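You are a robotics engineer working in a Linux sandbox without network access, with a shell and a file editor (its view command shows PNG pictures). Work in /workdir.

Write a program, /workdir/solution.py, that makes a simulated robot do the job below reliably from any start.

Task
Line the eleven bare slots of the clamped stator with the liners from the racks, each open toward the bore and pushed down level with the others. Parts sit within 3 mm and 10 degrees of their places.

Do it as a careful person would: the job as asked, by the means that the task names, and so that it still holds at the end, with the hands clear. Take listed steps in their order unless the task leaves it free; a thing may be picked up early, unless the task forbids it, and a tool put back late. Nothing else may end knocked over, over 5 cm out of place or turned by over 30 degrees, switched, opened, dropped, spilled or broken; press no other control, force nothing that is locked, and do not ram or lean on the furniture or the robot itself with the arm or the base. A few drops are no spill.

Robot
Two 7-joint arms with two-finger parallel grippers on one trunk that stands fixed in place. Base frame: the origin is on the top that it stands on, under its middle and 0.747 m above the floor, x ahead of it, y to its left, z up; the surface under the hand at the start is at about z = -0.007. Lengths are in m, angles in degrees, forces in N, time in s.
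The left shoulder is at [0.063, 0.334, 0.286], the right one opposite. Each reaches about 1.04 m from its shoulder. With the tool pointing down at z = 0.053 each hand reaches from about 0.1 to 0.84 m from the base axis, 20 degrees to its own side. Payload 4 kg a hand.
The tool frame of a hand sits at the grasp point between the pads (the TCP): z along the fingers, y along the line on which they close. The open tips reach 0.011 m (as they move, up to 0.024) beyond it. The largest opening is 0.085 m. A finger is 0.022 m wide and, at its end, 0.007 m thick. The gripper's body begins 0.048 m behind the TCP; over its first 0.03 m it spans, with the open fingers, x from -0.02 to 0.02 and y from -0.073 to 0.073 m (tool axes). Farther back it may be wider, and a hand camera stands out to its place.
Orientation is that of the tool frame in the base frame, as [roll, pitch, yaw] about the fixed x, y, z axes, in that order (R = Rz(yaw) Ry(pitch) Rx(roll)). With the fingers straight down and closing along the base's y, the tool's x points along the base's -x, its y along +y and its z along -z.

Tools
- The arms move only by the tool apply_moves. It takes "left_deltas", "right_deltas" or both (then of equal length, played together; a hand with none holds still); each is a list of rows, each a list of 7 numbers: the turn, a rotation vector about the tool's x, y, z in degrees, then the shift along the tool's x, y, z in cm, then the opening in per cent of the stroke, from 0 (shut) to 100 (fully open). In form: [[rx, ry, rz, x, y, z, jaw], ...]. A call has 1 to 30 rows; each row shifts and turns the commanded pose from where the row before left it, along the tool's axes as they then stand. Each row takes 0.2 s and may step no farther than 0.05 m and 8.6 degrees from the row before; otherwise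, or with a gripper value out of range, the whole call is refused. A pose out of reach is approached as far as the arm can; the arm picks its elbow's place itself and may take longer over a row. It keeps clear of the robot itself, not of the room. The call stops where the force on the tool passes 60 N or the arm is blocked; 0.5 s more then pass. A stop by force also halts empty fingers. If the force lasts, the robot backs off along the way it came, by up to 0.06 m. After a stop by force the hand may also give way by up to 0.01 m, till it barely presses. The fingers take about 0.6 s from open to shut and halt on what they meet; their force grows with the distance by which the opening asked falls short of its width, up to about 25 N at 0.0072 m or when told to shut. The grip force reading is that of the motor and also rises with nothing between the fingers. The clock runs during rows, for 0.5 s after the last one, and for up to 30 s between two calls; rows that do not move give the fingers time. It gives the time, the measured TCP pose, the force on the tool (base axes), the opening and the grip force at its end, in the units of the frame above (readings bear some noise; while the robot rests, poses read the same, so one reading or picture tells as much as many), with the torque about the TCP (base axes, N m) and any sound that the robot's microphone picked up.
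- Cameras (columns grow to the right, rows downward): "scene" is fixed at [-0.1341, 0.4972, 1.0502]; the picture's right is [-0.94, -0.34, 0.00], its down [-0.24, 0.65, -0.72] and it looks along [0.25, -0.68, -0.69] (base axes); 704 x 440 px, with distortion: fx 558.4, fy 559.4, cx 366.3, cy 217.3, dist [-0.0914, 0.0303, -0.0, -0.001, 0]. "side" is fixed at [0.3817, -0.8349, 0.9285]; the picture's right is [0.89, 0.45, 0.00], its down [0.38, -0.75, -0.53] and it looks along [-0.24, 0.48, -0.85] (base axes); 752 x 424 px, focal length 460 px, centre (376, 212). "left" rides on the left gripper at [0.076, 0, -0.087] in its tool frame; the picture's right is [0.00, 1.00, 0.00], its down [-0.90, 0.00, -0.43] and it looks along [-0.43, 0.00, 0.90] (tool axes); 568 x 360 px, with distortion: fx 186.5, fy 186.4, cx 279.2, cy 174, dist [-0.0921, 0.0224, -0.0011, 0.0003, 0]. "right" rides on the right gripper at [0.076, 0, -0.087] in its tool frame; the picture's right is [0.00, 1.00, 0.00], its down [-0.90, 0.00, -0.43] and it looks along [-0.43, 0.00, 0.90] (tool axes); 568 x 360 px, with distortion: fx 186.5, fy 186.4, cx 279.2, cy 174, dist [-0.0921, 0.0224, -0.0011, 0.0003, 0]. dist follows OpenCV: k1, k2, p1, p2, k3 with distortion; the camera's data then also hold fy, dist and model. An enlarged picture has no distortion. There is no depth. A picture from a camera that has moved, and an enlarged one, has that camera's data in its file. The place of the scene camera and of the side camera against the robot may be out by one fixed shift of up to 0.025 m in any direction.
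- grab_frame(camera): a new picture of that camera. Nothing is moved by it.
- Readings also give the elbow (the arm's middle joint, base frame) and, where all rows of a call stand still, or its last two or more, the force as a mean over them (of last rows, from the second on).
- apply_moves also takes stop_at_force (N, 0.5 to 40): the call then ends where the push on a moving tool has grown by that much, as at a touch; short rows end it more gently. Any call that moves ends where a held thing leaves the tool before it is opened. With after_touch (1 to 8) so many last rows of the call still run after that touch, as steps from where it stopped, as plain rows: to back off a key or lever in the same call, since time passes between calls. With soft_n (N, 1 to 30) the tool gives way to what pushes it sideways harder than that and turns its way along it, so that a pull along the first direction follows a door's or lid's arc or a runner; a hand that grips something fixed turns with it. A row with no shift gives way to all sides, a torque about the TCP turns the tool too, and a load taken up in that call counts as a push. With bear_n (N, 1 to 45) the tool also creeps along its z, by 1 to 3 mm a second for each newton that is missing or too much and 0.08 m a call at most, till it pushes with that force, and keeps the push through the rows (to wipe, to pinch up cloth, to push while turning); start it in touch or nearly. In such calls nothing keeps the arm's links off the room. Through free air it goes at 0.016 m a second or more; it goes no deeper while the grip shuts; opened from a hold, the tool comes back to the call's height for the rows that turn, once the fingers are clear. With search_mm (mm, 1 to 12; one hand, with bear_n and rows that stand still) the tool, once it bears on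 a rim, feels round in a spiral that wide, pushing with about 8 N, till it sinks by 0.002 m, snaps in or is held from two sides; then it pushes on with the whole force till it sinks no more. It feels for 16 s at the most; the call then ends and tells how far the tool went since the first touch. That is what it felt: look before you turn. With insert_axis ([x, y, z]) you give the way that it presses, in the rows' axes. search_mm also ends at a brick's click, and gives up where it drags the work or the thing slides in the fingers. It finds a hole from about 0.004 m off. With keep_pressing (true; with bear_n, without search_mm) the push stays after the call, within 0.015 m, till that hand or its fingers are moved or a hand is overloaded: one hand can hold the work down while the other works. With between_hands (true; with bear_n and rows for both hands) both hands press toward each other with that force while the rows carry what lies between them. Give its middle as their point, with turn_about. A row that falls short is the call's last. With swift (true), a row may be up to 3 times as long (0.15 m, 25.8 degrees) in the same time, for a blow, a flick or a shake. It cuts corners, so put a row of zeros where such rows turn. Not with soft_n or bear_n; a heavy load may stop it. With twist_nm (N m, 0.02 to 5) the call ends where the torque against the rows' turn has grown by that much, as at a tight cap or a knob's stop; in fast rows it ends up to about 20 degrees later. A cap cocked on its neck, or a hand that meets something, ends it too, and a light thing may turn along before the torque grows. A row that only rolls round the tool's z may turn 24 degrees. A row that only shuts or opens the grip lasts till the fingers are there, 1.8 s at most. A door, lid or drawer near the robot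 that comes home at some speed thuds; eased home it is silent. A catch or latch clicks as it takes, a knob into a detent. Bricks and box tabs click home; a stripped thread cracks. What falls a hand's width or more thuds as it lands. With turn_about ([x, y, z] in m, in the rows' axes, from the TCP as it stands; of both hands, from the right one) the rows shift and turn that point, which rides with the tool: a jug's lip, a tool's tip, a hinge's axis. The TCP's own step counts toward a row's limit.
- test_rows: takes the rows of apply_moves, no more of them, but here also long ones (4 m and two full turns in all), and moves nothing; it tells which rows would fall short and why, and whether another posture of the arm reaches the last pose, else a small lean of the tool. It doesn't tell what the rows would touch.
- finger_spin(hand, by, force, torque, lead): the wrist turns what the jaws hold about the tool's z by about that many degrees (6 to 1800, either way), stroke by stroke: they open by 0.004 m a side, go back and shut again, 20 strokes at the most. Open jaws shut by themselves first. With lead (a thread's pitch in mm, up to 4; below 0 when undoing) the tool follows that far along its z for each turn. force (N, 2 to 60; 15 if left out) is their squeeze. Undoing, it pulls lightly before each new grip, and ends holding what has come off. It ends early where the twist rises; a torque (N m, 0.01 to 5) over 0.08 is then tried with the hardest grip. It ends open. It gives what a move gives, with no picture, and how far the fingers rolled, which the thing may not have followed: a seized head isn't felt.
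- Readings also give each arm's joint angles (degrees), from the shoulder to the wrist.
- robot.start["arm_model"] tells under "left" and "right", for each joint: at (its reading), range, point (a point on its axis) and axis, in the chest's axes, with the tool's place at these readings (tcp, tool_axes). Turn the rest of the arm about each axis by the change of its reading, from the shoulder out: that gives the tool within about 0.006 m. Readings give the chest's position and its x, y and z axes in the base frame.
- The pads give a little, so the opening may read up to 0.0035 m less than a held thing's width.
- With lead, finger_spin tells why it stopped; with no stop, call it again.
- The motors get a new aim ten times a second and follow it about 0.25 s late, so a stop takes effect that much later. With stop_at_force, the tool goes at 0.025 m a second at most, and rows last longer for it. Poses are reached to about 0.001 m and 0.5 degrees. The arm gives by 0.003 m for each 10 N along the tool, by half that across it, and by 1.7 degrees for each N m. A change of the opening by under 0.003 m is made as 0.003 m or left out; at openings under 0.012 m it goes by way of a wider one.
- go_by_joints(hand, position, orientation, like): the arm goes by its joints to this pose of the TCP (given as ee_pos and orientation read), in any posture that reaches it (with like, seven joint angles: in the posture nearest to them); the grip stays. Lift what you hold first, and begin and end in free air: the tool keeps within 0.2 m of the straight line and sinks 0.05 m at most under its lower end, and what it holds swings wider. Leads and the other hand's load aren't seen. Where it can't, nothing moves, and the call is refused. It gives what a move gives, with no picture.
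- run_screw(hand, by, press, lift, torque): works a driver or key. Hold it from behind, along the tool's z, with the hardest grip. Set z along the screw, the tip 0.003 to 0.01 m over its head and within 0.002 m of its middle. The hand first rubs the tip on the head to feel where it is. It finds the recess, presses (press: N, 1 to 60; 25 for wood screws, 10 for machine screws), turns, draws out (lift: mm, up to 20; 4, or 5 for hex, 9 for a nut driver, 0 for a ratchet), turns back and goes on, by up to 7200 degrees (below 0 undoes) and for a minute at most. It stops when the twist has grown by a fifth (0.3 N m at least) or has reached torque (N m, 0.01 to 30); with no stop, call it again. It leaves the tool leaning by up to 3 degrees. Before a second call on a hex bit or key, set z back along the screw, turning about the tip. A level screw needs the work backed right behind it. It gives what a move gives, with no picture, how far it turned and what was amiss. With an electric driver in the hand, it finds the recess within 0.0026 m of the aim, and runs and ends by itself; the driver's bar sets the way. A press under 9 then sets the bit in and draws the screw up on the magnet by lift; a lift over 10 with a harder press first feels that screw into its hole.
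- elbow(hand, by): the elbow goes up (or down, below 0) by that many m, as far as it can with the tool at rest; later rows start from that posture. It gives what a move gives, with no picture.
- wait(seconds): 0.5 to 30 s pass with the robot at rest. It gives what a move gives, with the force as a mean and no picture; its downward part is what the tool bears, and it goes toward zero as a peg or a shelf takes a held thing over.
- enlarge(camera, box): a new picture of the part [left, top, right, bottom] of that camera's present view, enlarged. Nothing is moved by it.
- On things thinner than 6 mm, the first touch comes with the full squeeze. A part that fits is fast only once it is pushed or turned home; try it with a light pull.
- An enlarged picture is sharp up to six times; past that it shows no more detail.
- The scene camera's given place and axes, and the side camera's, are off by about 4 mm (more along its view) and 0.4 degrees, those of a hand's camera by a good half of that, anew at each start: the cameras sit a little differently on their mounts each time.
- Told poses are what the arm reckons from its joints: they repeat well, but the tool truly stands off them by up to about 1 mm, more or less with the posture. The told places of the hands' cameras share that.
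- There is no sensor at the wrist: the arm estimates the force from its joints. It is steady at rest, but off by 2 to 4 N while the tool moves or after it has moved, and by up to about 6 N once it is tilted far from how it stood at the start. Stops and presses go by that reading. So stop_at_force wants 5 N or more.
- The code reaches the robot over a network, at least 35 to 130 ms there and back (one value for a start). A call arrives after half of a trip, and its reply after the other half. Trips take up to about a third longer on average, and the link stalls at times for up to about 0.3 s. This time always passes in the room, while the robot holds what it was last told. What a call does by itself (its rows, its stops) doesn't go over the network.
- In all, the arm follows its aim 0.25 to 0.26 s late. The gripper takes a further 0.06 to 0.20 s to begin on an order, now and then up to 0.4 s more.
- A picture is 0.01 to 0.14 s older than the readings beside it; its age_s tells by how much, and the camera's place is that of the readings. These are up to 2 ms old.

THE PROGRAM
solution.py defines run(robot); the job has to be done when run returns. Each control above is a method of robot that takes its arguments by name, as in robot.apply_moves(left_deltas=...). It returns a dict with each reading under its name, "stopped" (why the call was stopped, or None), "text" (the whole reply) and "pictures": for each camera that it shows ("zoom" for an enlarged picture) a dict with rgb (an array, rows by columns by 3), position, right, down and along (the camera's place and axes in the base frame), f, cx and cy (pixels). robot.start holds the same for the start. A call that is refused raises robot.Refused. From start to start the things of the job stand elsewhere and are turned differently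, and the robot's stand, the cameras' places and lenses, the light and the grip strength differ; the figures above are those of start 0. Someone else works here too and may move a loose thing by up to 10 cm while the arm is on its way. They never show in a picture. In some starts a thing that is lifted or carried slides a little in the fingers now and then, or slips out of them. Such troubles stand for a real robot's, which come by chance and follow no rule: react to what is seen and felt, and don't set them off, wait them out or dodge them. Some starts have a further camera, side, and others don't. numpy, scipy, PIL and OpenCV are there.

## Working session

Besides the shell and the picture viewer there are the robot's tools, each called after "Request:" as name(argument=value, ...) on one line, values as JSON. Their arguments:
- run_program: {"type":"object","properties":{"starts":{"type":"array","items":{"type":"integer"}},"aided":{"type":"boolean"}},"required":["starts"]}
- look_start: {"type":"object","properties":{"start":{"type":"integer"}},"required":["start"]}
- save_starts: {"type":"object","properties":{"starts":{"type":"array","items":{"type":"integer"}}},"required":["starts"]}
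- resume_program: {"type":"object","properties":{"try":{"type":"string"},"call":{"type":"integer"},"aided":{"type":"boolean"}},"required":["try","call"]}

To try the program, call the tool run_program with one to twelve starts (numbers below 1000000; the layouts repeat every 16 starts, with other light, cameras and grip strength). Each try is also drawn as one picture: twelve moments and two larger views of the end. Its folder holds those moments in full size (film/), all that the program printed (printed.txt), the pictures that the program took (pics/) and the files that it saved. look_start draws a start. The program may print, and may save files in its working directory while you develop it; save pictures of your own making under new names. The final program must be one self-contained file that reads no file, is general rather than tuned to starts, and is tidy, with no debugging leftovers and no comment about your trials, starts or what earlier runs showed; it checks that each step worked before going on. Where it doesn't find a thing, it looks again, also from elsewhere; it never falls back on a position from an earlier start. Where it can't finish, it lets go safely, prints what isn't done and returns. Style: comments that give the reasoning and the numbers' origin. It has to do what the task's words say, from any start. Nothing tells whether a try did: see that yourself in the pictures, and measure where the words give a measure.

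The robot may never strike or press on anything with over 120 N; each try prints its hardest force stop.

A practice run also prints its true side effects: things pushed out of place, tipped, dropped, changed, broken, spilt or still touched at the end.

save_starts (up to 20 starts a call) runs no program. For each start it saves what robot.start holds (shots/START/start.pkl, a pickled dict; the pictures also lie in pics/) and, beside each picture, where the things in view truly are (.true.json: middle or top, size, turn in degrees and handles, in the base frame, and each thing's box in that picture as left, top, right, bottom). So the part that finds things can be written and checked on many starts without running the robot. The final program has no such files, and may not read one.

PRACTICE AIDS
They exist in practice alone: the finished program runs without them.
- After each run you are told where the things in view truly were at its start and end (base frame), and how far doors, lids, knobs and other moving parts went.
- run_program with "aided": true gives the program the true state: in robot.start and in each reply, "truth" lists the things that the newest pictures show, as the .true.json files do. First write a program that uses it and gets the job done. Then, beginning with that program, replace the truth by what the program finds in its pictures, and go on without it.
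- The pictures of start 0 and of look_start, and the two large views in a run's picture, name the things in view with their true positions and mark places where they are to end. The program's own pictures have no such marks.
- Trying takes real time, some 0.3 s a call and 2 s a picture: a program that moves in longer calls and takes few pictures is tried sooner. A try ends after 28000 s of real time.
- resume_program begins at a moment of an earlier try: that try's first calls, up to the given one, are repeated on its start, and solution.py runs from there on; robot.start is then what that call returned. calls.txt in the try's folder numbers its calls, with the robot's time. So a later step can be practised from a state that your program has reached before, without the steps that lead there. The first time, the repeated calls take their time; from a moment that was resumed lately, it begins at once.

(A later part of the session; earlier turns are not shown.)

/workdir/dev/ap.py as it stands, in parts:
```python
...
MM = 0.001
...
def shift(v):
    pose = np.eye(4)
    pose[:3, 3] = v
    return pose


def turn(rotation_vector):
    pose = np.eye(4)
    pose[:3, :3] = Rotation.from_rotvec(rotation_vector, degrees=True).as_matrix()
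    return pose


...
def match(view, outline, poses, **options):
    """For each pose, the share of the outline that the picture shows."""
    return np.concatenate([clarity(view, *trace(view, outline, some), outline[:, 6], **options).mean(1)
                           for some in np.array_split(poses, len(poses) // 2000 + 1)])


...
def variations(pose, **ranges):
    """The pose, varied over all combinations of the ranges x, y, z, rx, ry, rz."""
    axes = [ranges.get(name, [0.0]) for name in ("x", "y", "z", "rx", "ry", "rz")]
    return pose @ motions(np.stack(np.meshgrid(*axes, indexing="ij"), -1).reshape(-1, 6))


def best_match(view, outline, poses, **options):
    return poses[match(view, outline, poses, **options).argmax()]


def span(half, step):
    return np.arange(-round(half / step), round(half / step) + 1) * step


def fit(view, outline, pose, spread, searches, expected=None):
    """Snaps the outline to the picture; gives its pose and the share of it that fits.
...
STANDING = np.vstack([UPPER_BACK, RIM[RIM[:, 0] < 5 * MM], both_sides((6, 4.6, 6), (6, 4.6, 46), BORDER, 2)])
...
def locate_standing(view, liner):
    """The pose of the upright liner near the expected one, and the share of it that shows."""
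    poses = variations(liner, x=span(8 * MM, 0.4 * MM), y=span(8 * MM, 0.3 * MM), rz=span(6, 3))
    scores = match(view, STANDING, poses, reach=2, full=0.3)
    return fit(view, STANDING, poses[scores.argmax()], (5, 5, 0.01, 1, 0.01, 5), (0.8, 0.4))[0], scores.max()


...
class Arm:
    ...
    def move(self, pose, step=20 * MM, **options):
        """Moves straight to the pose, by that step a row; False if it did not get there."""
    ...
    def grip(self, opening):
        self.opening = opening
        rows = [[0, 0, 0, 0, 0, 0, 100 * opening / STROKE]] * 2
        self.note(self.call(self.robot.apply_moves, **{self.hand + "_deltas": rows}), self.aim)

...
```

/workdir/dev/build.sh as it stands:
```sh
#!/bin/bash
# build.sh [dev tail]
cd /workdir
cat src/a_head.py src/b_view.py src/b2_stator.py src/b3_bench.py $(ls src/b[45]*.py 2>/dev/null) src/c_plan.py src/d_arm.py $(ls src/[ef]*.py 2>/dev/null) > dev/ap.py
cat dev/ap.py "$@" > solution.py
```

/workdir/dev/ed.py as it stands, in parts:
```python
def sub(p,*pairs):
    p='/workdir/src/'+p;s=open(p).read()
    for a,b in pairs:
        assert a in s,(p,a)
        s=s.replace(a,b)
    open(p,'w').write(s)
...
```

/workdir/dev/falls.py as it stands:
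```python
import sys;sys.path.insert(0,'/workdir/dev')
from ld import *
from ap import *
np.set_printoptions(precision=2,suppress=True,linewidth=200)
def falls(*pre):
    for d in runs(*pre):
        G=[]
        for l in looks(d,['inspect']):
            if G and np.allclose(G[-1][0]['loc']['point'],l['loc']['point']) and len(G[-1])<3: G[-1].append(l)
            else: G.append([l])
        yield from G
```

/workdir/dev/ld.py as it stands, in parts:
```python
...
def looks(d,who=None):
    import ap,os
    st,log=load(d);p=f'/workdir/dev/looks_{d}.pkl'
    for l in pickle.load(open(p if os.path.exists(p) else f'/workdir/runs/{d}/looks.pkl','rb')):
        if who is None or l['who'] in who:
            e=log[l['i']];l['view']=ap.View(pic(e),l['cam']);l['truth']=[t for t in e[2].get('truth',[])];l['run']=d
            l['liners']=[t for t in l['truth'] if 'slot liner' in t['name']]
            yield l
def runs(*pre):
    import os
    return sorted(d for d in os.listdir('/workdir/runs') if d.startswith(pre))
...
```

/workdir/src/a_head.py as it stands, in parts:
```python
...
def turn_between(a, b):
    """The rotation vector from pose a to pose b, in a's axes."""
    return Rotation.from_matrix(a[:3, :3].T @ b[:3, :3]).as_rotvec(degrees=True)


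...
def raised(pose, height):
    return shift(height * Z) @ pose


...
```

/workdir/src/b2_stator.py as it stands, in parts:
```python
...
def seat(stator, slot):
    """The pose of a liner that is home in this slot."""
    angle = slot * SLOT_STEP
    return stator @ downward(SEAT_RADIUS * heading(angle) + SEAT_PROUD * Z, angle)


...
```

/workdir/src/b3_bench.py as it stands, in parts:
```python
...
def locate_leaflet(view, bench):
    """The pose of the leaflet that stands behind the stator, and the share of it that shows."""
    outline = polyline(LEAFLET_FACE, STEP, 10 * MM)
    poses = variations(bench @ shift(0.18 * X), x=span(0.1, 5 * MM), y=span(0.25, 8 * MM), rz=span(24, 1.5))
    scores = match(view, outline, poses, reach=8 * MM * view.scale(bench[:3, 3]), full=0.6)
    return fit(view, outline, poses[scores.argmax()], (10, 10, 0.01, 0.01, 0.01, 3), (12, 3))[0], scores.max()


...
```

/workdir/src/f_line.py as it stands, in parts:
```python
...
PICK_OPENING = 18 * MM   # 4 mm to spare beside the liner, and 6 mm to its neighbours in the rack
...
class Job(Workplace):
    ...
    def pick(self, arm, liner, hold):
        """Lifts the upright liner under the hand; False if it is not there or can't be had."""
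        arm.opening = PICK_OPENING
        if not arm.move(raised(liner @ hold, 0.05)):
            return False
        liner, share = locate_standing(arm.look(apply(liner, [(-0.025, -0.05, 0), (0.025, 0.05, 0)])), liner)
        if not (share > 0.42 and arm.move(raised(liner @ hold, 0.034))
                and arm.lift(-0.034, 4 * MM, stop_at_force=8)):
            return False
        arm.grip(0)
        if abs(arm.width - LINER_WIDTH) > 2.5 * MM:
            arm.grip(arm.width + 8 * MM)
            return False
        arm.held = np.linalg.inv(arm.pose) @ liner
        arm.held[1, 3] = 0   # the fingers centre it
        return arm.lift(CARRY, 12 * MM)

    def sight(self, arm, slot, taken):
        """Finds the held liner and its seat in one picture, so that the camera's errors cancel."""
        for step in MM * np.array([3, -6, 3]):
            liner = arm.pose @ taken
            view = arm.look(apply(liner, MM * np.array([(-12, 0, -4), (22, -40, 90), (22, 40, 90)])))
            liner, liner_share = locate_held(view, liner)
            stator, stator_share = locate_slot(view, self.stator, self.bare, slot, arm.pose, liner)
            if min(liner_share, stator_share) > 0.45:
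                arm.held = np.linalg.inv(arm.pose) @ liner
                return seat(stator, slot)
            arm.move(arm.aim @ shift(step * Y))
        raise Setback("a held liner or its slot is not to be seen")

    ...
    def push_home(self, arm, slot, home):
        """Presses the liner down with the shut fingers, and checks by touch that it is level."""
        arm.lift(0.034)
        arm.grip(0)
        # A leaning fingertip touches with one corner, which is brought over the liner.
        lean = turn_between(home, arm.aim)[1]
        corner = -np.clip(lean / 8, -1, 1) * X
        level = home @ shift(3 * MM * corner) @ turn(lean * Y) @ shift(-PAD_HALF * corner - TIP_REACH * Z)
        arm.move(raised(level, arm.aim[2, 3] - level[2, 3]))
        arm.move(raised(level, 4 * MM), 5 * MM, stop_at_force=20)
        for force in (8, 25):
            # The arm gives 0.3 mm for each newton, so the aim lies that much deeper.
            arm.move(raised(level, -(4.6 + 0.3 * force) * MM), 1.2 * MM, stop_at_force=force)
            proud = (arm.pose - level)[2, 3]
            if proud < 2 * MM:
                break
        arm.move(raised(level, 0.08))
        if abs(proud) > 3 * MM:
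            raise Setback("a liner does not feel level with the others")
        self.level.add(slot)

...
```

View /workdir/pics/m.png

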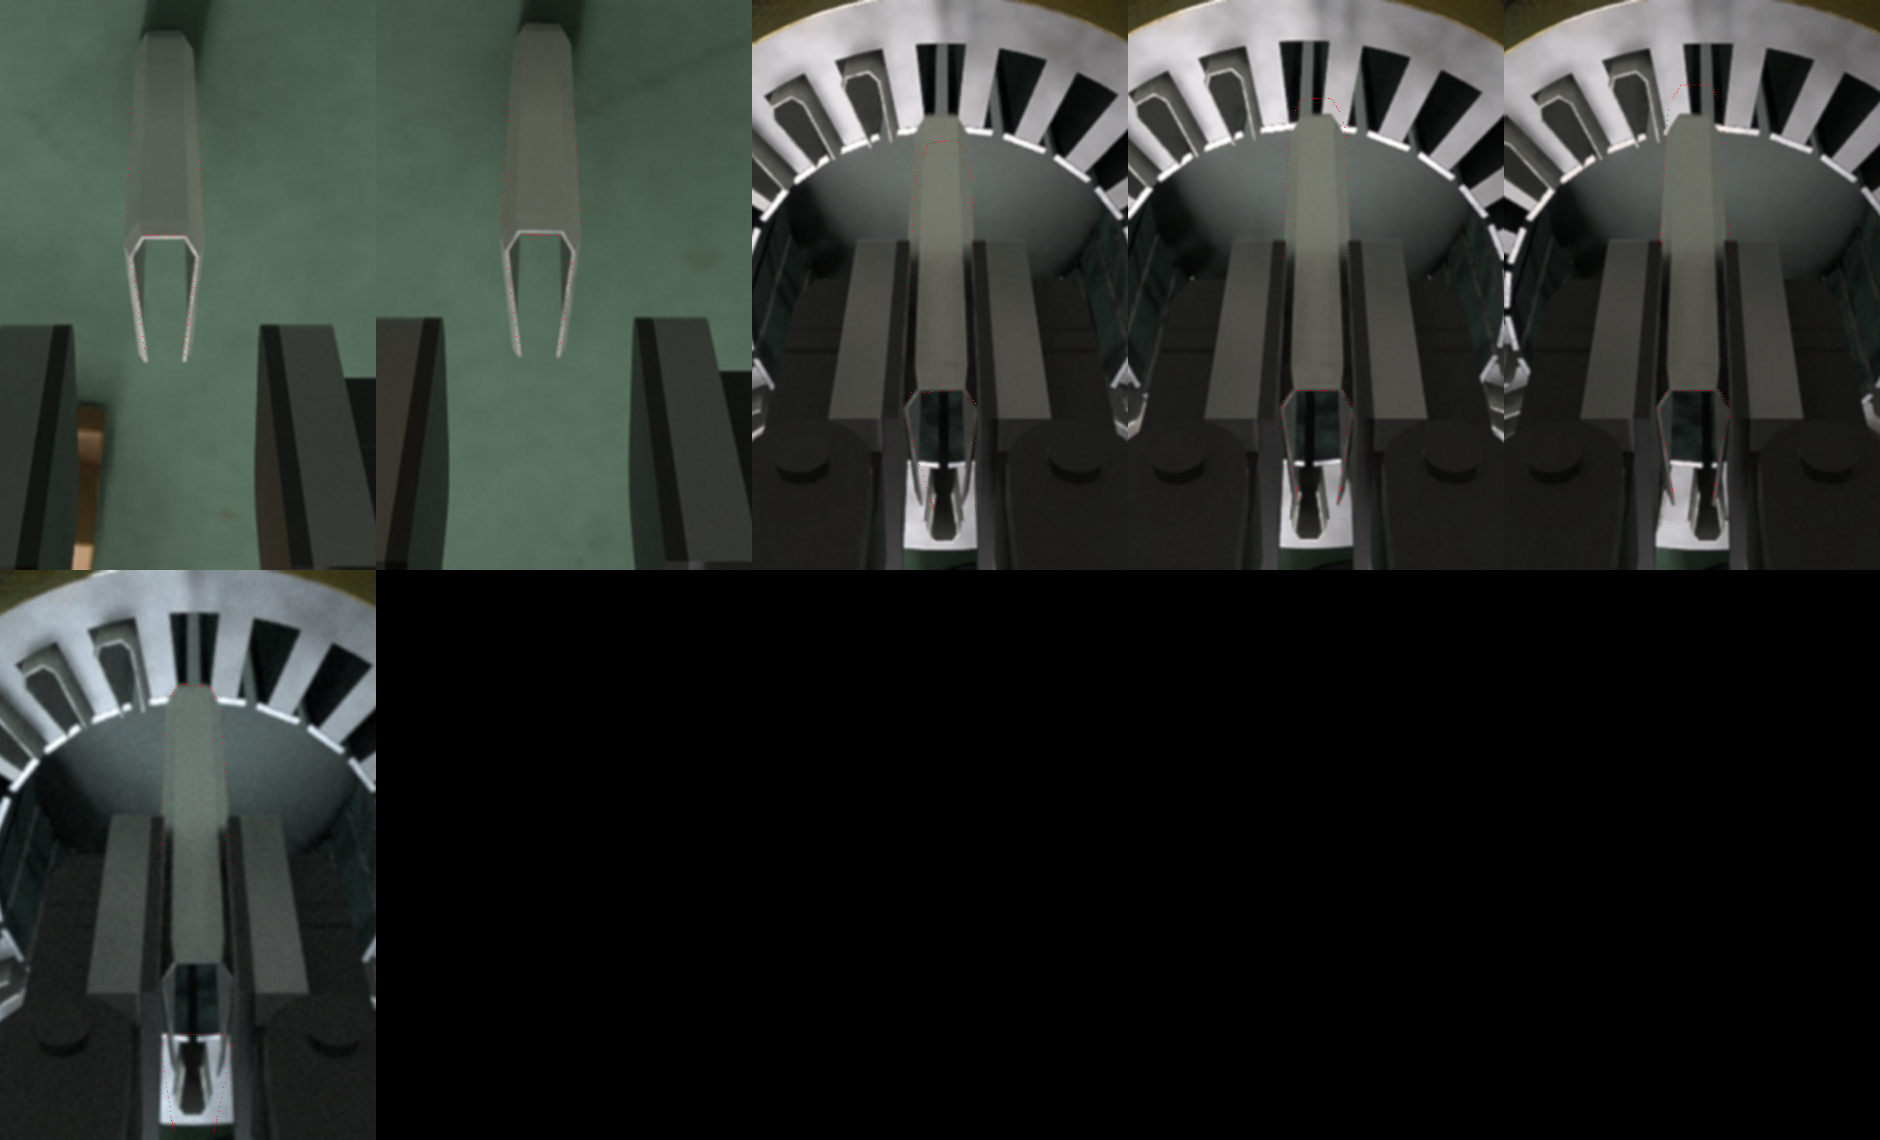

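```bash
cd /workdir; cat src/b_view.py; cat dev/t51.py
```

```text
# ---------------------------------------------------------------- pictures

class View:
    """A picture, with the pose of the camera that took it (as told, unless known better)."""

    def __init__(self, picture, pose=None, cast=1):
        self.rgb = cv2.GaussianBlur(np.divide(picture["rgb"], cast, dtype=np.float32), (0, 0), 0.7)
        if pose is None:
            pose = shift(picture["position"])
            pose[:3, :3] = np.transpose([picture[axis] for axis in ("right", "down", "along")])
        self.pose = pose
        self.focal = np.array([picture["f"], picture.get("fy", picture["f"])])
        self.centre = np.array([picture["cx"], picture["cy"]])
        self.dist = picture.get("dist", np.zeros(5))

    def project(self, points, pose=None):
        local = apply(np.linalg.inv(self.pose if pose is None else pose), points)
        xy = local[..., :2] / np.maximum(local[..., 2:], MM)
        # The lenses' tangential terms are under a pixel, and fine work uses enlargements.
        r2 = (xy * xy).sum(-1, keepdims=True)
        return self.centre + self.focal * xy * (1 + self.dist[0] * r2 + self.dist[1] * r2 * r2)

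    def pixels(self, uv, image=None):
        """The image's values at these pixel coordinates; NaN outside it."""
        image = self.rgb if image is None else image
        flat = np.clip(uv.reshape(-1, 2) - 0.5, -9, 9999).astype(np.float32)
        # remap takes no map that is longer than 32767, so fold the list.
        folded = np.resize(flat, (len(flat) // 512 + 1, 512, 2))
        values = cv2.remap(image, folded, None, cv2.INTER_LINEAR, borderValue=(np.nan,) * 4)
        return values.reshape(-1, *image.shape[2:])[:len(flat)].reshape(uv.shape[:-1] + image.shape[2:])

    def sample(self, points, image=None):
        return self.pixels(self.project(points), image)

    def blank(self, corners):
        cv2.fillConvexPoly(self.rgb, np.rint(self.project(corners)).astype(np.int32), (0, 0, 0))

    def scale(self, point):
        """Pixels to the metre at that point."""
        return self.focal[0] / np.linalg.norm(point - self.pose[:3, 3])


def colour_cast(view):
    """How white would look in this wide view, going by the green bench that fills most of it."""
    tints = ((view.rgb + 1) / (view.rgb[..., 1:2] + 1)).reshape(-1, 3)
    return np.median([BENCH_TINT, *tints[tints[:, 0] < 0.88][::50]], 0) / BENCH_TINT


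def level_grid(centre, half, step):
    axes = [np.arange(-round(h / step), round(h / step) + 1) * step for h in np.broadcast_to(half, 2)]
    x, y = np.meshgrid(*axes, indexing="ij")
    return centre + np.stack([x, y, 0 * x], -1)


# An outline has one row for each of its points: the place, the tangent and how it looks.
STEP, BORDER, RIDGE = range(3)   # brighter to its left; any change of colour; a thin bright line


def polyline(corners, look, spacing=1.0 * MM):
    rows = []
    for a, b in zip(corners[:-1], corners[1:]):
        count = max(1, round(np.linalg.norm(b - a) / spacing))
        rows += [[*(a + (b - a) * (i + 0.5) / count), *unit(b - a), look] for i in range(count)]
    return np.array(rows)


def arc(radius, first, last, look):
    angles = np.linspace(first, last, round(abs(last - first) / 1.5) + 1)
    return polyline(radius * heading(angles), look, np.inf)


def trace(view, outline, poses):
    """Where the outline lies in the picture for a pose (or for several), and its normals."""
    def project(points):
        return view.project(points @ np.swapaxes(poses[..., :3, :3], -1, -2) + poses[..., None, :3, 3])

    uv = project(outline[:, :3])
    tangent = unit(project(outline[:, :3] + 0.1 * MM * outline[:, 3:6]) - uv)
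    return uv, tangent[..., ::-1] * (1, -1)


def contrast(view, uv, normal, look, reach=1.5):
    """How strongly the picture shows such a line there, and how bright it is, in grey levels."""
    left, middle, right = (view.pixels(uv + s * reach * normal) for s in (1, 0, -1))
    step = (left - right).mean(-1)
    border = np.sqrt(((left - right) ** 2).mean(-1))
    # By its weakest colour a white line stands out from green and from wood alike.
    ridge = middle.min(-1) - np.maximum(left.min(-1), right.min(-1))
    strength = np.where(look == STEP, step, np.where(look == BORDER, border, 2 * ridge))
    return np.nan_to_num(strength), np.nan_to_num(middle.mean(-1))


def clarity(view, uv, normal, look, reach=1.5, full=0.15):
    """From 0 for no such line to 1 for one whose contrast is well over full times its brightness."""
    strength, brightness = contrast(view, uv, normal, look, reach)
    return np.tanh(strength.clip(0) / (brightness + 30) / full)   # 30 mutes the grain in the dark


def match(view, outline, poses, **options):
    """For each pose, the share of the outline that the picture shows."""
    return np.concatenate([clarity(view, *trace(view, outline, some), outline[:, 6], **options).mean(1)
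                           for some in np.array_split(poses, len(poses) // 2000 + 1)])


def motions(rows):
    """The poses for rows of a shift and a rotation vector."""
    poses = np.tile(np.eye(4), (len(rows), 1, 1))
    poses[:, :3, 3] = rows[:, :3]
    poses[:, :3, :3] = Rotation.from_rotvec(rows[:, 3:], degrees=True).as_matrix()
    return poses


def variations(pose, **ranges):
    """The pose, varied over all combinations of the ranges x, y, z, rx, ry, rz."""
    axes = [ranges.get(name, [0.0]) for name in ("x", "y", "z", "rx", "ry", "rz")]
    return pose @ motions(np.stack(np.meshgrid(*axes, indexing="ij"), -1).reshape(-1, 6))


def best_match(view, outline, poses, **options):
    return poses[match(view, outline, poses, **options).argmax()]


def span(half, step):
    return np.arange(-round(half / step), round(half / step) + 1) * step


def fit(view, outline, pose, spread, searches, expected=None):
    """Snaps the outline to the picture; gives its pose and the share of it that fits.

    spread is how far the pose may be from the expected one (mm and degrees along its own
    axes); searches are the distances (mm) to look to either side, round by round.
    """
    expected = pose if expected is None else expected

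    def placed(x):
        return expected @ shift(x[:3] * MM) @ turn(x[3:])

    x = np.r_[apply(np.linalg.inv(expected), pose[:3, 3]) / MM, turn_between(expected, pose)]
    for search in searches:
        uv, normal = trace(view, outline, placed(x))
        offsets = span(max(1.5, search * MM * view.scale(pose[:3, 3])), 0.125)
        strength, _ = contrast(view, uv[:, None] + offsets[:, None] * normal[:, None],
                               normal[:, None], outline[:, 6:])
        peak = strength.argmax(1)
        found = (strength.max(1) > 4) & (peak > 0) & (peak < len(offsets) - 1)
        seen, normal = (uv + offsets[peak, None] * normal)[found], normal[found]

        def misses(x):
            return ((view.project(apply(placed(x), outline[found, :3])) - seen) * normal).sum(1)

        # Reweighting drops the points that found some other line.
        weight = np.ones(len(seen))
        for tolerance in (offsets[-1] / 2, offsets[-1] / 4, 0.5):
            weight = 1 / np.hypot(1, misses(x) / max(tolerance, 0.5))
            x = least_squares(lambda x: np.r_[weight * misses(x), x / spread], x, method="lm").x
    return placed(x), np.sum(np.abs(misses(x)) < 0.8) / len(outline)


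from falls import *
import ap_old
from multiprocessing import Pool
def one(d):
    out=[]
    for l in looks(d,['sight']):
        v=l['view']; L0=l['loc']['liner']
        t=min(l['liners'],key=lambda t:np.linalg.norm(t['centre']-apply(L0,.038*Z))); row=[]
        for f in (ap_old.locate_held,locate_held):
            F,s=f(v,L0)
            row.append([*((t['centre']-apply(F,.038*Z))@F[:3,:3]*1e3),(t['yaw']+180-bearing(F[:,0]))%180-90,s,turn_between(L0,F)[0]])
        out.append(row)
    return out
R=np.array(sum(Pool(2).map(one,runs('018','019'),1),[]))
for k in (0,1):
    r=R[:,k]; ok=r[:,4]>.45; print(ok.mean(),r[ok].mean(0),r[ok].std(0),np.abs(r[ok]).max(0),np.sort(abs(r[ok,3]))[-6:],np.sort(r[:,4])[:8])
```

```bash
cd /workdir/dev; cat > t93.py <<'E'
from ld import *
from ap import *
from multiprocessing import Pool
def one(d):
    out=[]
    for l in looks(d,['pick']):
        L=l['loc']['liner']
        out.append([locate_standing(l['view'],P)[1] for P in (L,L@turn(180*Z),L@shift(-.03*X+.016*Y),L@shift(.016*Y),L@turn(90*Z))])
    return out
R=np.array(sum(Pool(2).map(one,runs('019','023','032'),1),[]))
np.set_printoptions(precision=2,suppress=True,linewidth=200)
print(len(R),np.sort(R[:,0])[:14])
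for k in range(1,5): print(np.percentile(R[:,k],[10,50,90,100]))
E
python t93.py
```

```text
171 [0.41 0.42 0.46 0.49 0.5  0.53 0.54 0.54 0.54 0.54 0.54 0.55 0.55 0.55]
[0.28 0.31 0.36 0.42]
[0.2  0.42 0.43 0.49]
[0.21 0.31 0.37 0.42]
[0.28 0.34 0.4  0.51]
```

```bash
cd /workdir/dev; cat > t93.py <<'E'
from ld import *
from ap import *
from multiprocessing import Pool
def ls(view,liner):
    poses = variations(liner, x=span(8 * MM, 0.4 * MM), y=span(8 * MM, 0.3 * MM), rz=span(6, 3))
    scores = match(view, STANDING, poses, reach=2, full=0.3)
    P,s=fit(view, STANDING, poses[scores.argmax()], (5, 5, 0.01, 1, 0.01, 5), (0.8, 0.4))
    return scores.max(),s,match(view,STANDING,P[None],reach=2,full=.1)[0]
def one(d):
    out=[]
    for l in looks(d,['pick']):
        L=l['loc']['liner']
        out.append([ls(l['view'],P) for P in (L,L@turn(180*Z),L@shift(-.03*X+.016*Y),L@shift(.016*Y),L@turn(90*Z))])
    return out
A=np.array(sum(Pool(2).map(one,runs('019','023','032'),1),[]))
np.set_printoptions(precision=2,suppress=True,linewidth=200)
for m in range(3):
    R=A[...,m]
    print(len(R),np.sort(R[:,0])[:14])
    print([np.percentile(R[:,k],[50,90,100]) for k in range(1,5)])
E
python t93.py
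```

```text
171 [0.41 0.42 0.46 0.49 0.5  0.53 0.54 0.54 0.54 0.54 0.54 0.55 0.55 0.55]
[array([0.31, 0.36, 0.42]), array([0.42, 0.43, 0.49]), array([0.31, 0.37, 0.42]), array([0.34, 0.4 , 0.51])]
171 [0.67 0.68 0.69 0.7  0.7  0.7  0.7  0.71 0.71 0.71 0.72 0.72 0.72 0.74]
[array([0.39, 0.48, 0.55]), array([0.46, 0.47, 0.55]), array([0.37, 0.4 , 0.46]), array([0.44, 0.48, 0.57])]
171 [0.75 0.76 0.76 0.77 0.78 0.78 0.79 0.79 0.79 0.8  0.81 0.81 0.81 0.82]
[array([0.48, 0.53, 0.62]), array([0.47, 0.49, 0.63]), array([0.42, 0.49, 0.55]), array([0.47, 0.53, 0.67])]
```

```bash
cd /workdir/dev; python - <<'E'
from ed import *
sub('b4_liner.py',('''    scores = match(view, STANDING, poses, reach=2, full=0.3)
    return fit(view, STANDING, poses[scores.argmax()], (5, 5, 0.01, 1, 0.01, 5), (0.8, 0.4))[0], scores.max()
''','''    guess = best_match(view, STANDING, poses, reach=2, full=0.3)
    return fit(view, STANDING, guess, (5, 5, 0.01, 1, 0.01, 5), (0.8, 0.4))
'''),('and the share of it that shows.','and the share of it that fits.'))
sub('f_line.py',('''        if not (share > 0.42 and arm.move(raised(liner @ hold, 0.034))
''','''        # Up to half of the outline also fits a liner that stands another way round.
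        if not (share > 0.56 and arm.move(raised(liner @ hold, 0.034))
'''),
('''        for step in MM * np.array([3, -6, 3]):
''','''        for step in MM * np.array([(5, 0, 0), (0, 3, 0), (0, -6, 0), (-9, 3, 0), (4, 0, 0)]):
'''),
('''            arm.move(arm.aim @ shift(step * Y))
''','''            # A few mm off, the liner's end has another background.
            arm.move(shift(seat(self.stator, slot)[:3, :3] @ step) @ arm.aim, stop_at_force=8)
'''),
('''        # A leaning fingertip touches with one corner, which is brought over the liner.
        lean = turn_between(home, arm.aim)[1]
        corner = -np.clip(lean / 8, -1, 1) * X
        level = home @ shift(3 * MM * corner) @ turn''','''        # Leaning fingertips touch with one corner. It is brought over the liner's wide part,
        # as it could wedge between the legs.
        lean = turn_between(home, arm.aim)[1]
        corner = -np.clip(lean / 8, -1, 1) * X
        level = home @ shift(3 * MM * abs(corner)) @ turn'''),
('''        arm.move(raised(level, 0.08))
''','''        arm.move(raised(level, 3 * MM))
        arm.grip(PICK_OPENING)   # sheds the liner, should it cling to the tips
        arm.move(raised(level, 0.08))
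'''))
E
cd ..; cat src/a_head.py src/c_plan.py src/b2_stator.py src/b3_bench.py
```

```text
"""Lines the bare slots of a clamped stator with the liners from the racks.

The hand cameras find the stator, the leaflet behind it, the racks and the
liners, by matching their outlines. A slot leaves a liner under 1 mm of play,
less than a camera's place is known to, so the held liner and its slot are
measured in one picture. The liner is put in under a force guard, let go, and
pressed down till it feels level with the others. A liner that slips out of
the fingers is searched for, stood up on the bench and picked anew. After any
setback everything is looked at afresh.

Lengths are in m and angles in degrees. A pose is a 4 x 4 matrix in the base
frame. A liner's own frame sits in the middle of its upper end, with x toward
its closed back and z down its length: the axes of a tool that holds it from
above with the hand camera behind its back.
"""
import contextlib
import heapq
import itertools

import cv2
import numpy as np
from scipy import ndimage, signal
from scipy.optimize import least_squares, linear_sum_assignment
from scipy.spatial.transform import Rotation

MM = 0.001
X, Y, Z = np.eye(3)

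# The parts' sizes, measured in enlarged pictures.
SLOTS, SLOT_STEP = 24, 15.0
SLOTS_TO_LINE = range(-5, 6)   # the eleven bare ones lie in a row; its middle is slot 0
RING_RADIUS, SLOT_BACK, BORE_RADIUS = 77.4 * MM, 66.85 * MM, 46.6 * MM
TOOTH_WIDTH = 6.5 * MM
SEAT_RADIUS = 57.4 * MM       # a liner's middle, with equal play before and behind it
STACK_HEIGHT = 80 * MM        # the stator's top face over the bench
SEAT_PROUD = 8 * MM           # a seated liner's top over that face
RACKED_HEIGHT = 84 * MM       # a racked liner's top over the bench
LINER_LENGTH, LINER_DEPTH, LINER_WIDTH = 76 * MM, 18 * MM, 9.2 * MM
RACK_LENGTHS, RACK_WIDTH, RACK_HEIGHT = (0.16, 0.192), 0.06, 0.03
LEAFLET_WIDTH, LEAFLET_SLOPE, LEAFLET_LEAN = 0.42, 0.306, 30.0
BENCH_TINT = np.array([0.77, 1, 0.825])   # red, green and blue, against the stator's grey face

# The gripper, from the robot's description.
STROKE, TIP_REACH, PAD_HALF = 85 * MM, 23.5 * MM, 11 * MM


class Setback(Exception):
    """A step did not work out; the job may go on after a new look."""

    def __init__(self, what, place=None):
        super().__init__(what)
        self.place = place   # where a liner may have gone astray


class Blocked(Setback):
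    """An arm did not get to where it was sent."""


# ---------------------------------------------------------------- geometry

def unit(v):
    return v / np.maximum(np.linalg.norm(v, axis=-1, keepdims=True), 1e-12)


def heading(angle):
    a = np.radians(angle)
    return np.stack([np.cos(a), np.sin(a), np.zeros_like(a)], -1)


def bearing(v):
    return np.degrees(np.arctan2(v[1], v[0]))


def shift(v):
    pose = np.eye(4)
    pose[:3, 3] = v
    return pose


def turn(rotation_vector):
    pose = np.eye(4)
    pose[:3, :3] = Rotation.from_rotvec(rotation_vector, degrees=True).as_matrix()
    return pose


def turn_between(a, b):
    """The rotation vector from pose a to pose b, in a's axes."""
    return Rotation.from_matrix(a[:3, :3].T @ b[:3, :3]).as_rotvec(degrees=True)


def downward(position, yaw):
    """The pose with z straight down and x along the bearing yaw."""
    return shift(position) @ turn(yaw * Z) @ turn(180 * X)


def raised(pose, height):
    return shift(height * Z) @ pose


def apply(pose, points):
    return np.asarray(points) @ pose[:3, :3].T + pose[:3, 3]


def flat_distance(a, b):
    return np.linalg.norm((a - b)[..., :2], axis=-1)


def disc(centre, radius):
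    return centre + radius * heading(np.arange(0, 360, 10))


def box_distance(pose, half):
    inverse = np.linalg.inv(pose)

    def distance(points):
        d = np.abs(apply(inverse, points)) - half
        return np.linalg.norm(np.maximum(d, 0), axis=-1) + np.minimum(d.max(-1), 0)
    return distance


def ring_distance(pose, inner, outer, height):
    """An upright tube that reaches that far above and below the pose."""
    section = box_distance(shift((inner + outer) / 2 * X), ((outer - inner) / 2, 1, height))
    return lambda points: section(flat_distance(points, pose[:3, 3])[..., None] * X + (points - pose[:3, 3]) * Z)


def rod_distance(a, b, radius):
    a, span = np.asarray(a), np.subtract(b, a)

    def distance(points):
        t = np.clip(((points - a) * span).sum(-1) / (span * span).sum(-1), 0, 1)
        return np.linalg.norm(points - a - t[..., None] * span, axis=-1) - radius
    return distance


def leaflet_distance(pose):
    """The leaflet is a wedge: a box whose front is cut off by the leaning face."""
    box = box_distance(pose @ shift(0.1 * X), (0.1, LEAFLET_WIDTH / 2, 0.27))
    face = (pose @ turn(LEAFLET_LEAN * Y))[:3, 0]
    return lambda points: np.maximum(box(points), (pose[:3, 3] - points) @ face)


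# ---------------------------------------------------------------- planning

# Balls (x, y, z, radius; tool frame) that cover the hand: linkage, body, wrist,
# hand camera and its strut, the box opposite, and the wrist's sensor head.
HAND_BALLS = MM * np.array(
    [(0, y, -72, 25) for y in (-50, -17, 17, 50)] + [(0, 0, z, 44) for z in range(-115, -300, -45)]
    + [(82, 0, -103, 25), (50, 0, -120, 20), (-43, 0, -105, 27),
       (60, 28, -157, 27), (60, -28, -157, 27)])
LINK_RADIUS = 0.055
# The trunk between the arms: its foot, the plate on that, and the post leaning back.
TRUNK = [rod_distance((0, 0, 0), (0, 0, 0.03), 0.06),
         box_distance(shift((-0.02, 0, 0.098)), (0.088, 0.028, 0.012)),
         rod_distance((0, 0, 0.1), (-0.21, 0, 0.8), 0.022)]
JOINT_MARGIN = np.array([10, 8, 10, 1.5, 10, 4, 10])   # room for the elbow's own drift
CLEARANCE, TIGHT_CLEARANCE = 12 * MM, 4 * MM   # on the way; at the work, if need be
NO_POSTURES = np.empty((0, 7)), np.empty(0)


class Chain:
    """The kinematics of one arm, for many postures at once."""

    def __init__(self, start, hand):
        model = start["arm_model"][hand]
        chest = shift(start["chest position"])
        chest[:3, :3] = np.transpose(start["chest axes"])
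        self.at, self.limits = np.array(model["at"]), np.array(model["range"])
        self.points = apply(chest, model["point"])
        self.axes = unit(np.array(model["axis"]) @ chest[:3, :3].T)
        tool = shift(model["tcp"])
        tool[:3, :3] = np.transpose(model["tool_axes"])
        self.tool = chest @ tool
        # With all joints at zero the arm is upright and its axes are +-z and y by turns.
        tool, points, axes = self.frames(np.zeros((1, 7)))
        self.upright_tool, self.signs = tool[0, :3, :3], np.sign(axes[0].sum(1))
        self.foot = points[0, 0] * (1, 1, 0)
        self.shoulder = self.foot + points[0, 1, 2] * Z
        self.upper, self.fore = np.diff(points[0, [1, 3, 5], 2])
        # Drawn-in postures high over the bench, to park in or to pass through.
        options = [self.stances([downward(self.foot + radius * heading(yaw) + 0.45 * Z, yaw)], [])
                   for yaw in range(-150, 151, 30) for radius in (0.2, 0.36)]
        self.rests = np.array([q[cost.argmin()] for q, cost in options if len(q)])

    def frames(self, q):
        """The tool's pose and each joint's point and axis, for each row of q."""
        motion = np.tile(np.eye(4), (len(q), 1, 1))
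        points, axes = [], []
        for point, axis, angle in zip(self.points, self.axes, np.radians(q - self.at).T):
            points.append(motion[:, :3, :3] @ point + motion[:, :3, 3])
            axes.append(motion[:, :3, :3] @ axis)
            motion[:, :3, :3] @= Rotation.from_rotvec(angle[:, None] * axis).as_matrix()
            motion[:, :3, 3] = points[-1] - motion[:, :3, :3] @ point
        return motion @ self.tool, np.stack(points, 1), np.stack(axes, 1)

    def follow(self, q, pose):
        """The postures nearest to q that reach the pose, and which of them are valid."""
        for _ in range(12):
            tool, points, axes = self.frames(q)
            twist = Rotation.from_matrix(pose[:3, :3] @ tool[:, :3, :3].transpose(0, 2, 1))
            # 0.3 m, the hand's length, makes turns comparable with shifts.
            error = np.hstack([pose[:3, 3] - tool[:, :3, 3], 0.3 * twist.as_rotvec()])
            reached = np.linalg.norm(error, axis=1) < 0.3 * MM
            if reached.all():
                break
            rates = np.concatenate([np.cross(axes, tool[:, None, :3, 3] - points), 0.3 * axes], 2)
            normal = rates.transpose(0, 2, 1) @ rates + 1e-5 * np.eye(6)
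            step = np.degrees(rates @ np.linalg.solve(normal, error[..., None]))[..., 0]
            q = q + step / np.maximum(1, np.abs(step).max(1, keepdims=True) / 15)
        spare = np.minimum(q - self.limits[:, 0], self.limits[:, 1] - q)
        # A nearly straight elbow follows rows badly.
        return q, reached & (spare > JOINT_MARGIN).all(1) & (q[:, 3] > 20)

    def postures(self, pose):
        """Postures that reach the pose, with how far each swings the elbow from upright."""
        wrist = pose[:3, 3] - pose[:3, 2] * np.linalg.norm(self.tool[:3, 3] - self.points[5])
        reach = wrist - self.shoulder
        cosine = (reach @ reach - self.upper ** 2 - self.fore ** 2) / (2 * self.upper * self.fore)
        if not -0.86 < cosine < 0.97:
            return NO_POSTURES
        bend = np.arccos(cosine)
        lean = np.arccos(unit(reach)[2]) - np.arctan2(self.fore * np.sin(bend),
                                                      self.upper + self.fore * cosine)
        swings = np.array([1.0, -15, 15, -30, 30, -45, 45])   # 1, as 0 may be singular
        upper = (Rotation.from_rotvec(swings[:, None] * unit(reach), degrees=True)
                 * Rotation.from_euler("ZY", [np.radians(bearing(reach)), lean]))
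        hand = ((upper * Rotation.from_rotvec(bend * Y)).inv()
                * Rotation.from_matrix(pose[:3, :3] @ self.upright_tool.T))

        def both_ways(rotation):
            angles = rotation.as_euler("ZYZ", degrees=True)
            return angles, (angles * (1, -1, 1) + (360, 180, 360)) % 360 - 180

        elbow = np.full((len(swings), 1), np.degrees(bend))
        seeds = [np.hstack([a, elbow, b]) for a in both_ways(upper) for b in both_ways(hand)]
        q, valid = self.follow(np.vstack(seeds) * self.signs, pose)
        return q[valid], np.abs(np.tile(swings, 4))[valid]

    def body(self, q):
        """The arm in that posture, as obstacles for the other one."""
        (tool,), (points,), _ = self.frames(q[None])
        return [rod_distance(self.shoulder, points[3], LINK_RADIUS),
                rod_distance(points[3], points[5], LINK_RADIUS),
                rod_distance(points[5], apply(tool, -0.04 * Z), 0.075),
                rod_distance(*apply(tool, [(0.07, 0, -0.11), (0.06, 0, -0.16)]), 0.05)]

    def gaps(self, q, obstacles, tip_balls=(), root=True):
        """For each posture, its gaps to the obstacles and to the arm's own root."""
        tool, points, _ = self.frames(q)
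        balls = np.vstack([HAND_BALLS, *tip_balls])
        hand = balls[:, :3] @ tool[:, :3, :3].transpose(0, 2, 1) + tool[:, None, :3, 3]
        elbow, wrist = points[:, 3:4], points[:, 5:6]
        t = np.linspace(0, 1, 6)[:, None]
        centres = np.concatenate(
            [hand, wrist + t * (elbow - wrist), elbow + 0.7 * t * (self.shoulder - elbow)], 1)
        radii = np.r_[balls[:, 3], np.full(2 * len(t), LINK_RADIUS)]
        gaps = [(distance(centres) - radii).min(1) for distance in obstacles]
        if root:
            gaps += [(rod_distance(self.shoulder, end, LINK_RADIUS)(hand) - balls[:, 3]).min(1)
                     for end in (self.foot, elbow)]
        return np.transpose(gaps)

    def stances(self, poses, obstacles, tip_balls=()):
        """Postures at poses[0] from which straight moves reach the other poses, with costs."""
        balls = np.vstack([HAND_BALLS, *tip_balls])
        if any((distance(apply(poses[-1], balls[:, :3])) < balls[:, 3]).any() for distance in obstacles):
            return NO_POSTURES
        first, swing = self.postures(poses[0])
        if not len(first):
            return NO_POSTURES
        q, good, gap, spare = first, True, np.inf, np.inf
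        for pose in poses:
            q, valid = self.follow(q, pose)
            good = good & valid
            gap = np.minimum(gap, self.gaps(q, obstacles, tip_balls))
            spare = np.minimum(spare, (self.limits[:, 1] - np.abs(q) - JOINT_MARGIN).min(1))
        # In degrees of joint travel that are worth avoiding the flaw: a swung elbow, a
        # wound-up arm, a joint near its end, a narrow gap.
        cost = (swing + 0.3 * np.abs(first[:, [2, 4]]).sum(1) + 10 * np.maximum(0, 6 - spare)
                + 0.25 * (np.maximum(0, 35 - gap / MM) ** 2).sum(1))
        good = good & (gap.min(1) > TIGHT_CLEARANCE)
        return first[good], cost[good]

    def passable(self, a, b, obstacles, tip_balls):
        """Whether the joints may run straight from posture a to posture b."""
        t = np.linspace(0, 1, int(np.abs(b - a).max() / 2) + 8)[:, None]
        q = a + t * (b - a)
        tcp = self.frames(q)[0][:, :3, 3]
        # go_by_joints refuses to stray by 0.2 m or to sink by 0.05 m.
        if (np.linalg.norm(tcp - tcp[0] - t * (tcp[-1] - tcp[0]), axis=1).max() > 0.16
                or tcp[:, 2].min() < min(tcp[0, 2], tcp[-1, 2]) - 0.035):
            return False
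        gap = self.gaps(q, obstacles, tip_balls).min(1)
        return gap.min() > min(CLEARANCE, gap[0] - MM, gap[-1] - MM)

    def route(self, a, b, obstacles, tip_balls):
        """The shortest passable series of postures from a to b, or None."""
        nodes = [a, b, *self.rests]
        for q in (a, b, (a + b) / 2):
            for height in (0.04, 0.12, 0.22):
                over, valid = self.follow(q[None], raised(self.frames(q[None])[0][0], height))
                nodes += list(over[valid])
        gaps = self.gaps(np.array(nodes), obstacles, tip_balls).min(1)
        if gaps[1] < 0:
            return None
        nodes[2:] = itertools.compress(nodes[2:], gaps[2:] > TIGHT_CLEARANCE)
        queue, reached = [(0.0, [0])], set()
        while queue:
            length, path = heapq.heappop(queue)
            here = path[-1]
            if here in reached or (
                    here and not self.passable(nodes[path[-2]], nodes[here], obstacles, tip_balls)):
                continue
            if here == 1:
                return [nodes[i] for i in path[1:]]
            reached.add(here)
            for i in set(range(len(nodes))) - reached:
                # Each stop on the way takes about as long as 20 degrees of travel.
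                travel = np.linalg.norm(nodes[i] - nodes[here]) + 20
                heapq.heappush(queue, (length + travel, path + [i]))
        return None


# ---------------------------------------------------------------- the stator

def mirrored(half):
    """A liner's U, from the corners (mm) of one of its legs."""
    half = MM * np.array(half, float)
    return np.vstack([half * (1, -1, 1), half[::-1]])


# The middle line of a liner's 0.4 mm wall at its drawn-in end.
RIM_CORNERS = mirrored([(-8.2, 2.26, 0), (5.55, 3.81, 0), (8.05, 2.45, 0)])
RIM = polyline(RIM_CORNERS, RIDGE, 0.8 * MM)


def on_tooth(angle, radius, side):
    return radius * heading(angle) + side * heading(angle + 90)


def slot_outline(slot):
    """The black mouth of a bare slot, in the stator's frame: z up, x toward slot 0."""
    before, after, radii = (slot - 0.5) * SLOT_STEP, (slot + 0.5) * SLOT_STEP, (50 * MM, 66 * MM)
    return np.vstack([polyline([on_tooth(after, r, -TOOTH_WIDTH / 2) for r in radii], STEP, 2 * MM),
                      polyline([on_tooth(before, r, TOOTH_WIDTH / 2) for r in radii[::-1]], STEP, 2 * MM),
                      arc(SLOT_BACK, after - 4, before + 4, STEP)])


def ring_outline(bare):
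    """The stator's top face: its outer edge, the teeth's tips and these bare slots."""
    tips = [polyline([on_tooth((slot + 0.5) * SLOT_STEP, BORE_RADIUS, side * 4 * MM) for side in (1, -1)],
                     STEP, 2 * MM) for slot in range(SLOTS)]
    return np.vstack([arc(RING_RADIUS, 0, 360, BORDER), *tips, *map(slot_outline, bare)])


def seat(stator, slot):
    """The pose of a liner that is home in this slot."""
    angle = slot * SLOT_STEP
    return stator @ downward(SEAT_RADIUS * heading(angle) + SEAT_PROUD * Z, angle)


def spot_stator(view, centre, half, step):
    """The likeliest stator near centre, by the 24-fold beat of its teeth: (score, pose)."""
    grid = level_grid(centre, half, step)
    grey = np.nan_to_num(view.sample(grid).mean(-1)).astype(float)
    around = level_grid(np.zeros(3), SLOT_BACK, step)
    radius = np.linalg.norm(around, axis=-1)
    band = (radius > BORE_RADIUS + 3 * MM) & (radius < SLOT_BACK - MM)
    band = band / band.sum()
    mean, square = (signal.fftconvolve(g, band, "same") for g in (grey, grey ** 2))
    beat = signal.fftconvolve(grey, band * np.exp(1j * SLOTS * np.arctan2(around[..., 1], around[..., 0])), "same")
    score = np.abs(beat) / np.sqrt(np.maximum(square - mean ** 2, 0) + 25)
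    best = np.unravel_index(score.argmax(), score.shape)
    # The slots are the beat's dark half.
    return score[best], shift(grid[best]) @ turn(np.angle(-beat[best], deg=True) / SLOTS * Z)


def locate_stator(view, centre):
    """The stator's pose and the share of its outline that fits; its size tells the height."""
    outline = ring_outline([])
    guesses = np.array([spot_stator(view, centre + height * Z, 0.09, 0.7 * MM)[1]
                        for height in span(21 * MM, 3 * MM)])
    return fit(view, outline, best_match(view, outline, guesses), (10, 10, 10, 0.01, 0.01, 1), (1.5, 1, 0.7))


def lined_scores(view, stator):
    """For each slot: above 0 if a rim shows at the seated height, open toward the bore; else below."""
    play = dict(x=span(MM, 0.25 * MM), y=span(0.8 * MM, 0.2 * MM), rz=span(4, 2))
    rims = np.array([match(view, RIM, variations(seat(stator, slot), **play)).max() for slot in range(SLOTS)])
    # Glare on the face hides a white rim but not a black mouth, so both count.
    mouths = match(view, slot_outline(0), variations(stator, rz=np.arange(SLOTS) * SLOT_STEP), full=0.5)
    return rims - mouths / 2 + 0.1


# ---------------------------------------------------------------- leaflet and racks

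# The corners of the lower half of the leaflet's face, from the middle of its lower edge.
LEAFLET_FACE = apply(turn(LEAFLET_LEAN * Y), np.array(
    [(0, 1, 1), (0, 1, 0), (0, -1, 0), (0, -1, 1)]) * (0, LEAFLET_WIDTH / 2, LEAFLET_SLOPE / 2))


def locate_leaflet(view, bench):
    """The pose of the leaflet that stands behind the stator, and the share of it that shows."""
    outline = polyline(LEAFLET_FACE, STEP, 10 * MM)
    poses = variations(bench @ shift(0.18 * X), x=span(0.1, 5 * MM), y=span(0.25, 8 * MM), rz=span(24, 1.5))
    scores = match(view, outline, poses, reach=8 * MM * view.scale(bench[:3, 3]), full=0.6)
    return fit(view, outline, poses[scores.argmax()], (10, 10, 0.01, 0.01, 0.01, 3), (12, 3))[0], scores.max()


def woodiness(rgb):
    """1 for the racks' orange wood, 0 for grey, green and yellow."""
    red, green, blue = np.moveaxis(np.nan_to_num(rgb) + 5, -1, 0)
    return np.clip((red / green - 1.1) / 0.1, 0, 1) * np.clip((green / blue - 1.1) / 0.1, 0, 1)


def spot_rack(view, bench, side):
    """The likeliest rack on that side (+1 left, -1 right) of the stator: (score, pose, length)."""
    step = 3 * MM
    local = level_grid(np.array([0, side * 0.28, RACK_HEIGHT / 2]), 0.34, step)
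    wood = woodiness(view.sample(apply(bench, local))) * (np.linalg.norm(local, axis=-1) > 0.11)
    near = flat_distance(local, side * 0.28 * Y) < 0.2
    around = level_grid(np.zeros(3), 0.14, step)
    best = (-np.inf, None, None)
    for yaw, length in itertools.product(span(88, 4), RACK_LENGTHS):
        outside = box_distance(turn(yaw * Z), (RACK_WIDTH / 2, length / 2, 1))(around)
        inside, border = outside < 0, (outside > 0) & (outside < 0.03)
        # Wood all round it speaks for a tray or a board.
        score = near * signal.fftconvolve(wood, inside / inside.sum() - 2 * border / border.sum(), "same")
        if score.max() > best[0]:
            place = local[np.unravel_index(score.argmax(), score.shape)]
            best = (score.max(), bench @ shift(place * (1, 1, 0)) @ turn(yaw * Z), length)
    return best
```

```bash
cd /workdir; dev/build.sh; python -m pyflakes solution.py 2>/dev/null; awk 'length>120' solution.py | wc -l; python -c "import ast;ast.parse(open('solution.py').read())"
```

```text
0
```

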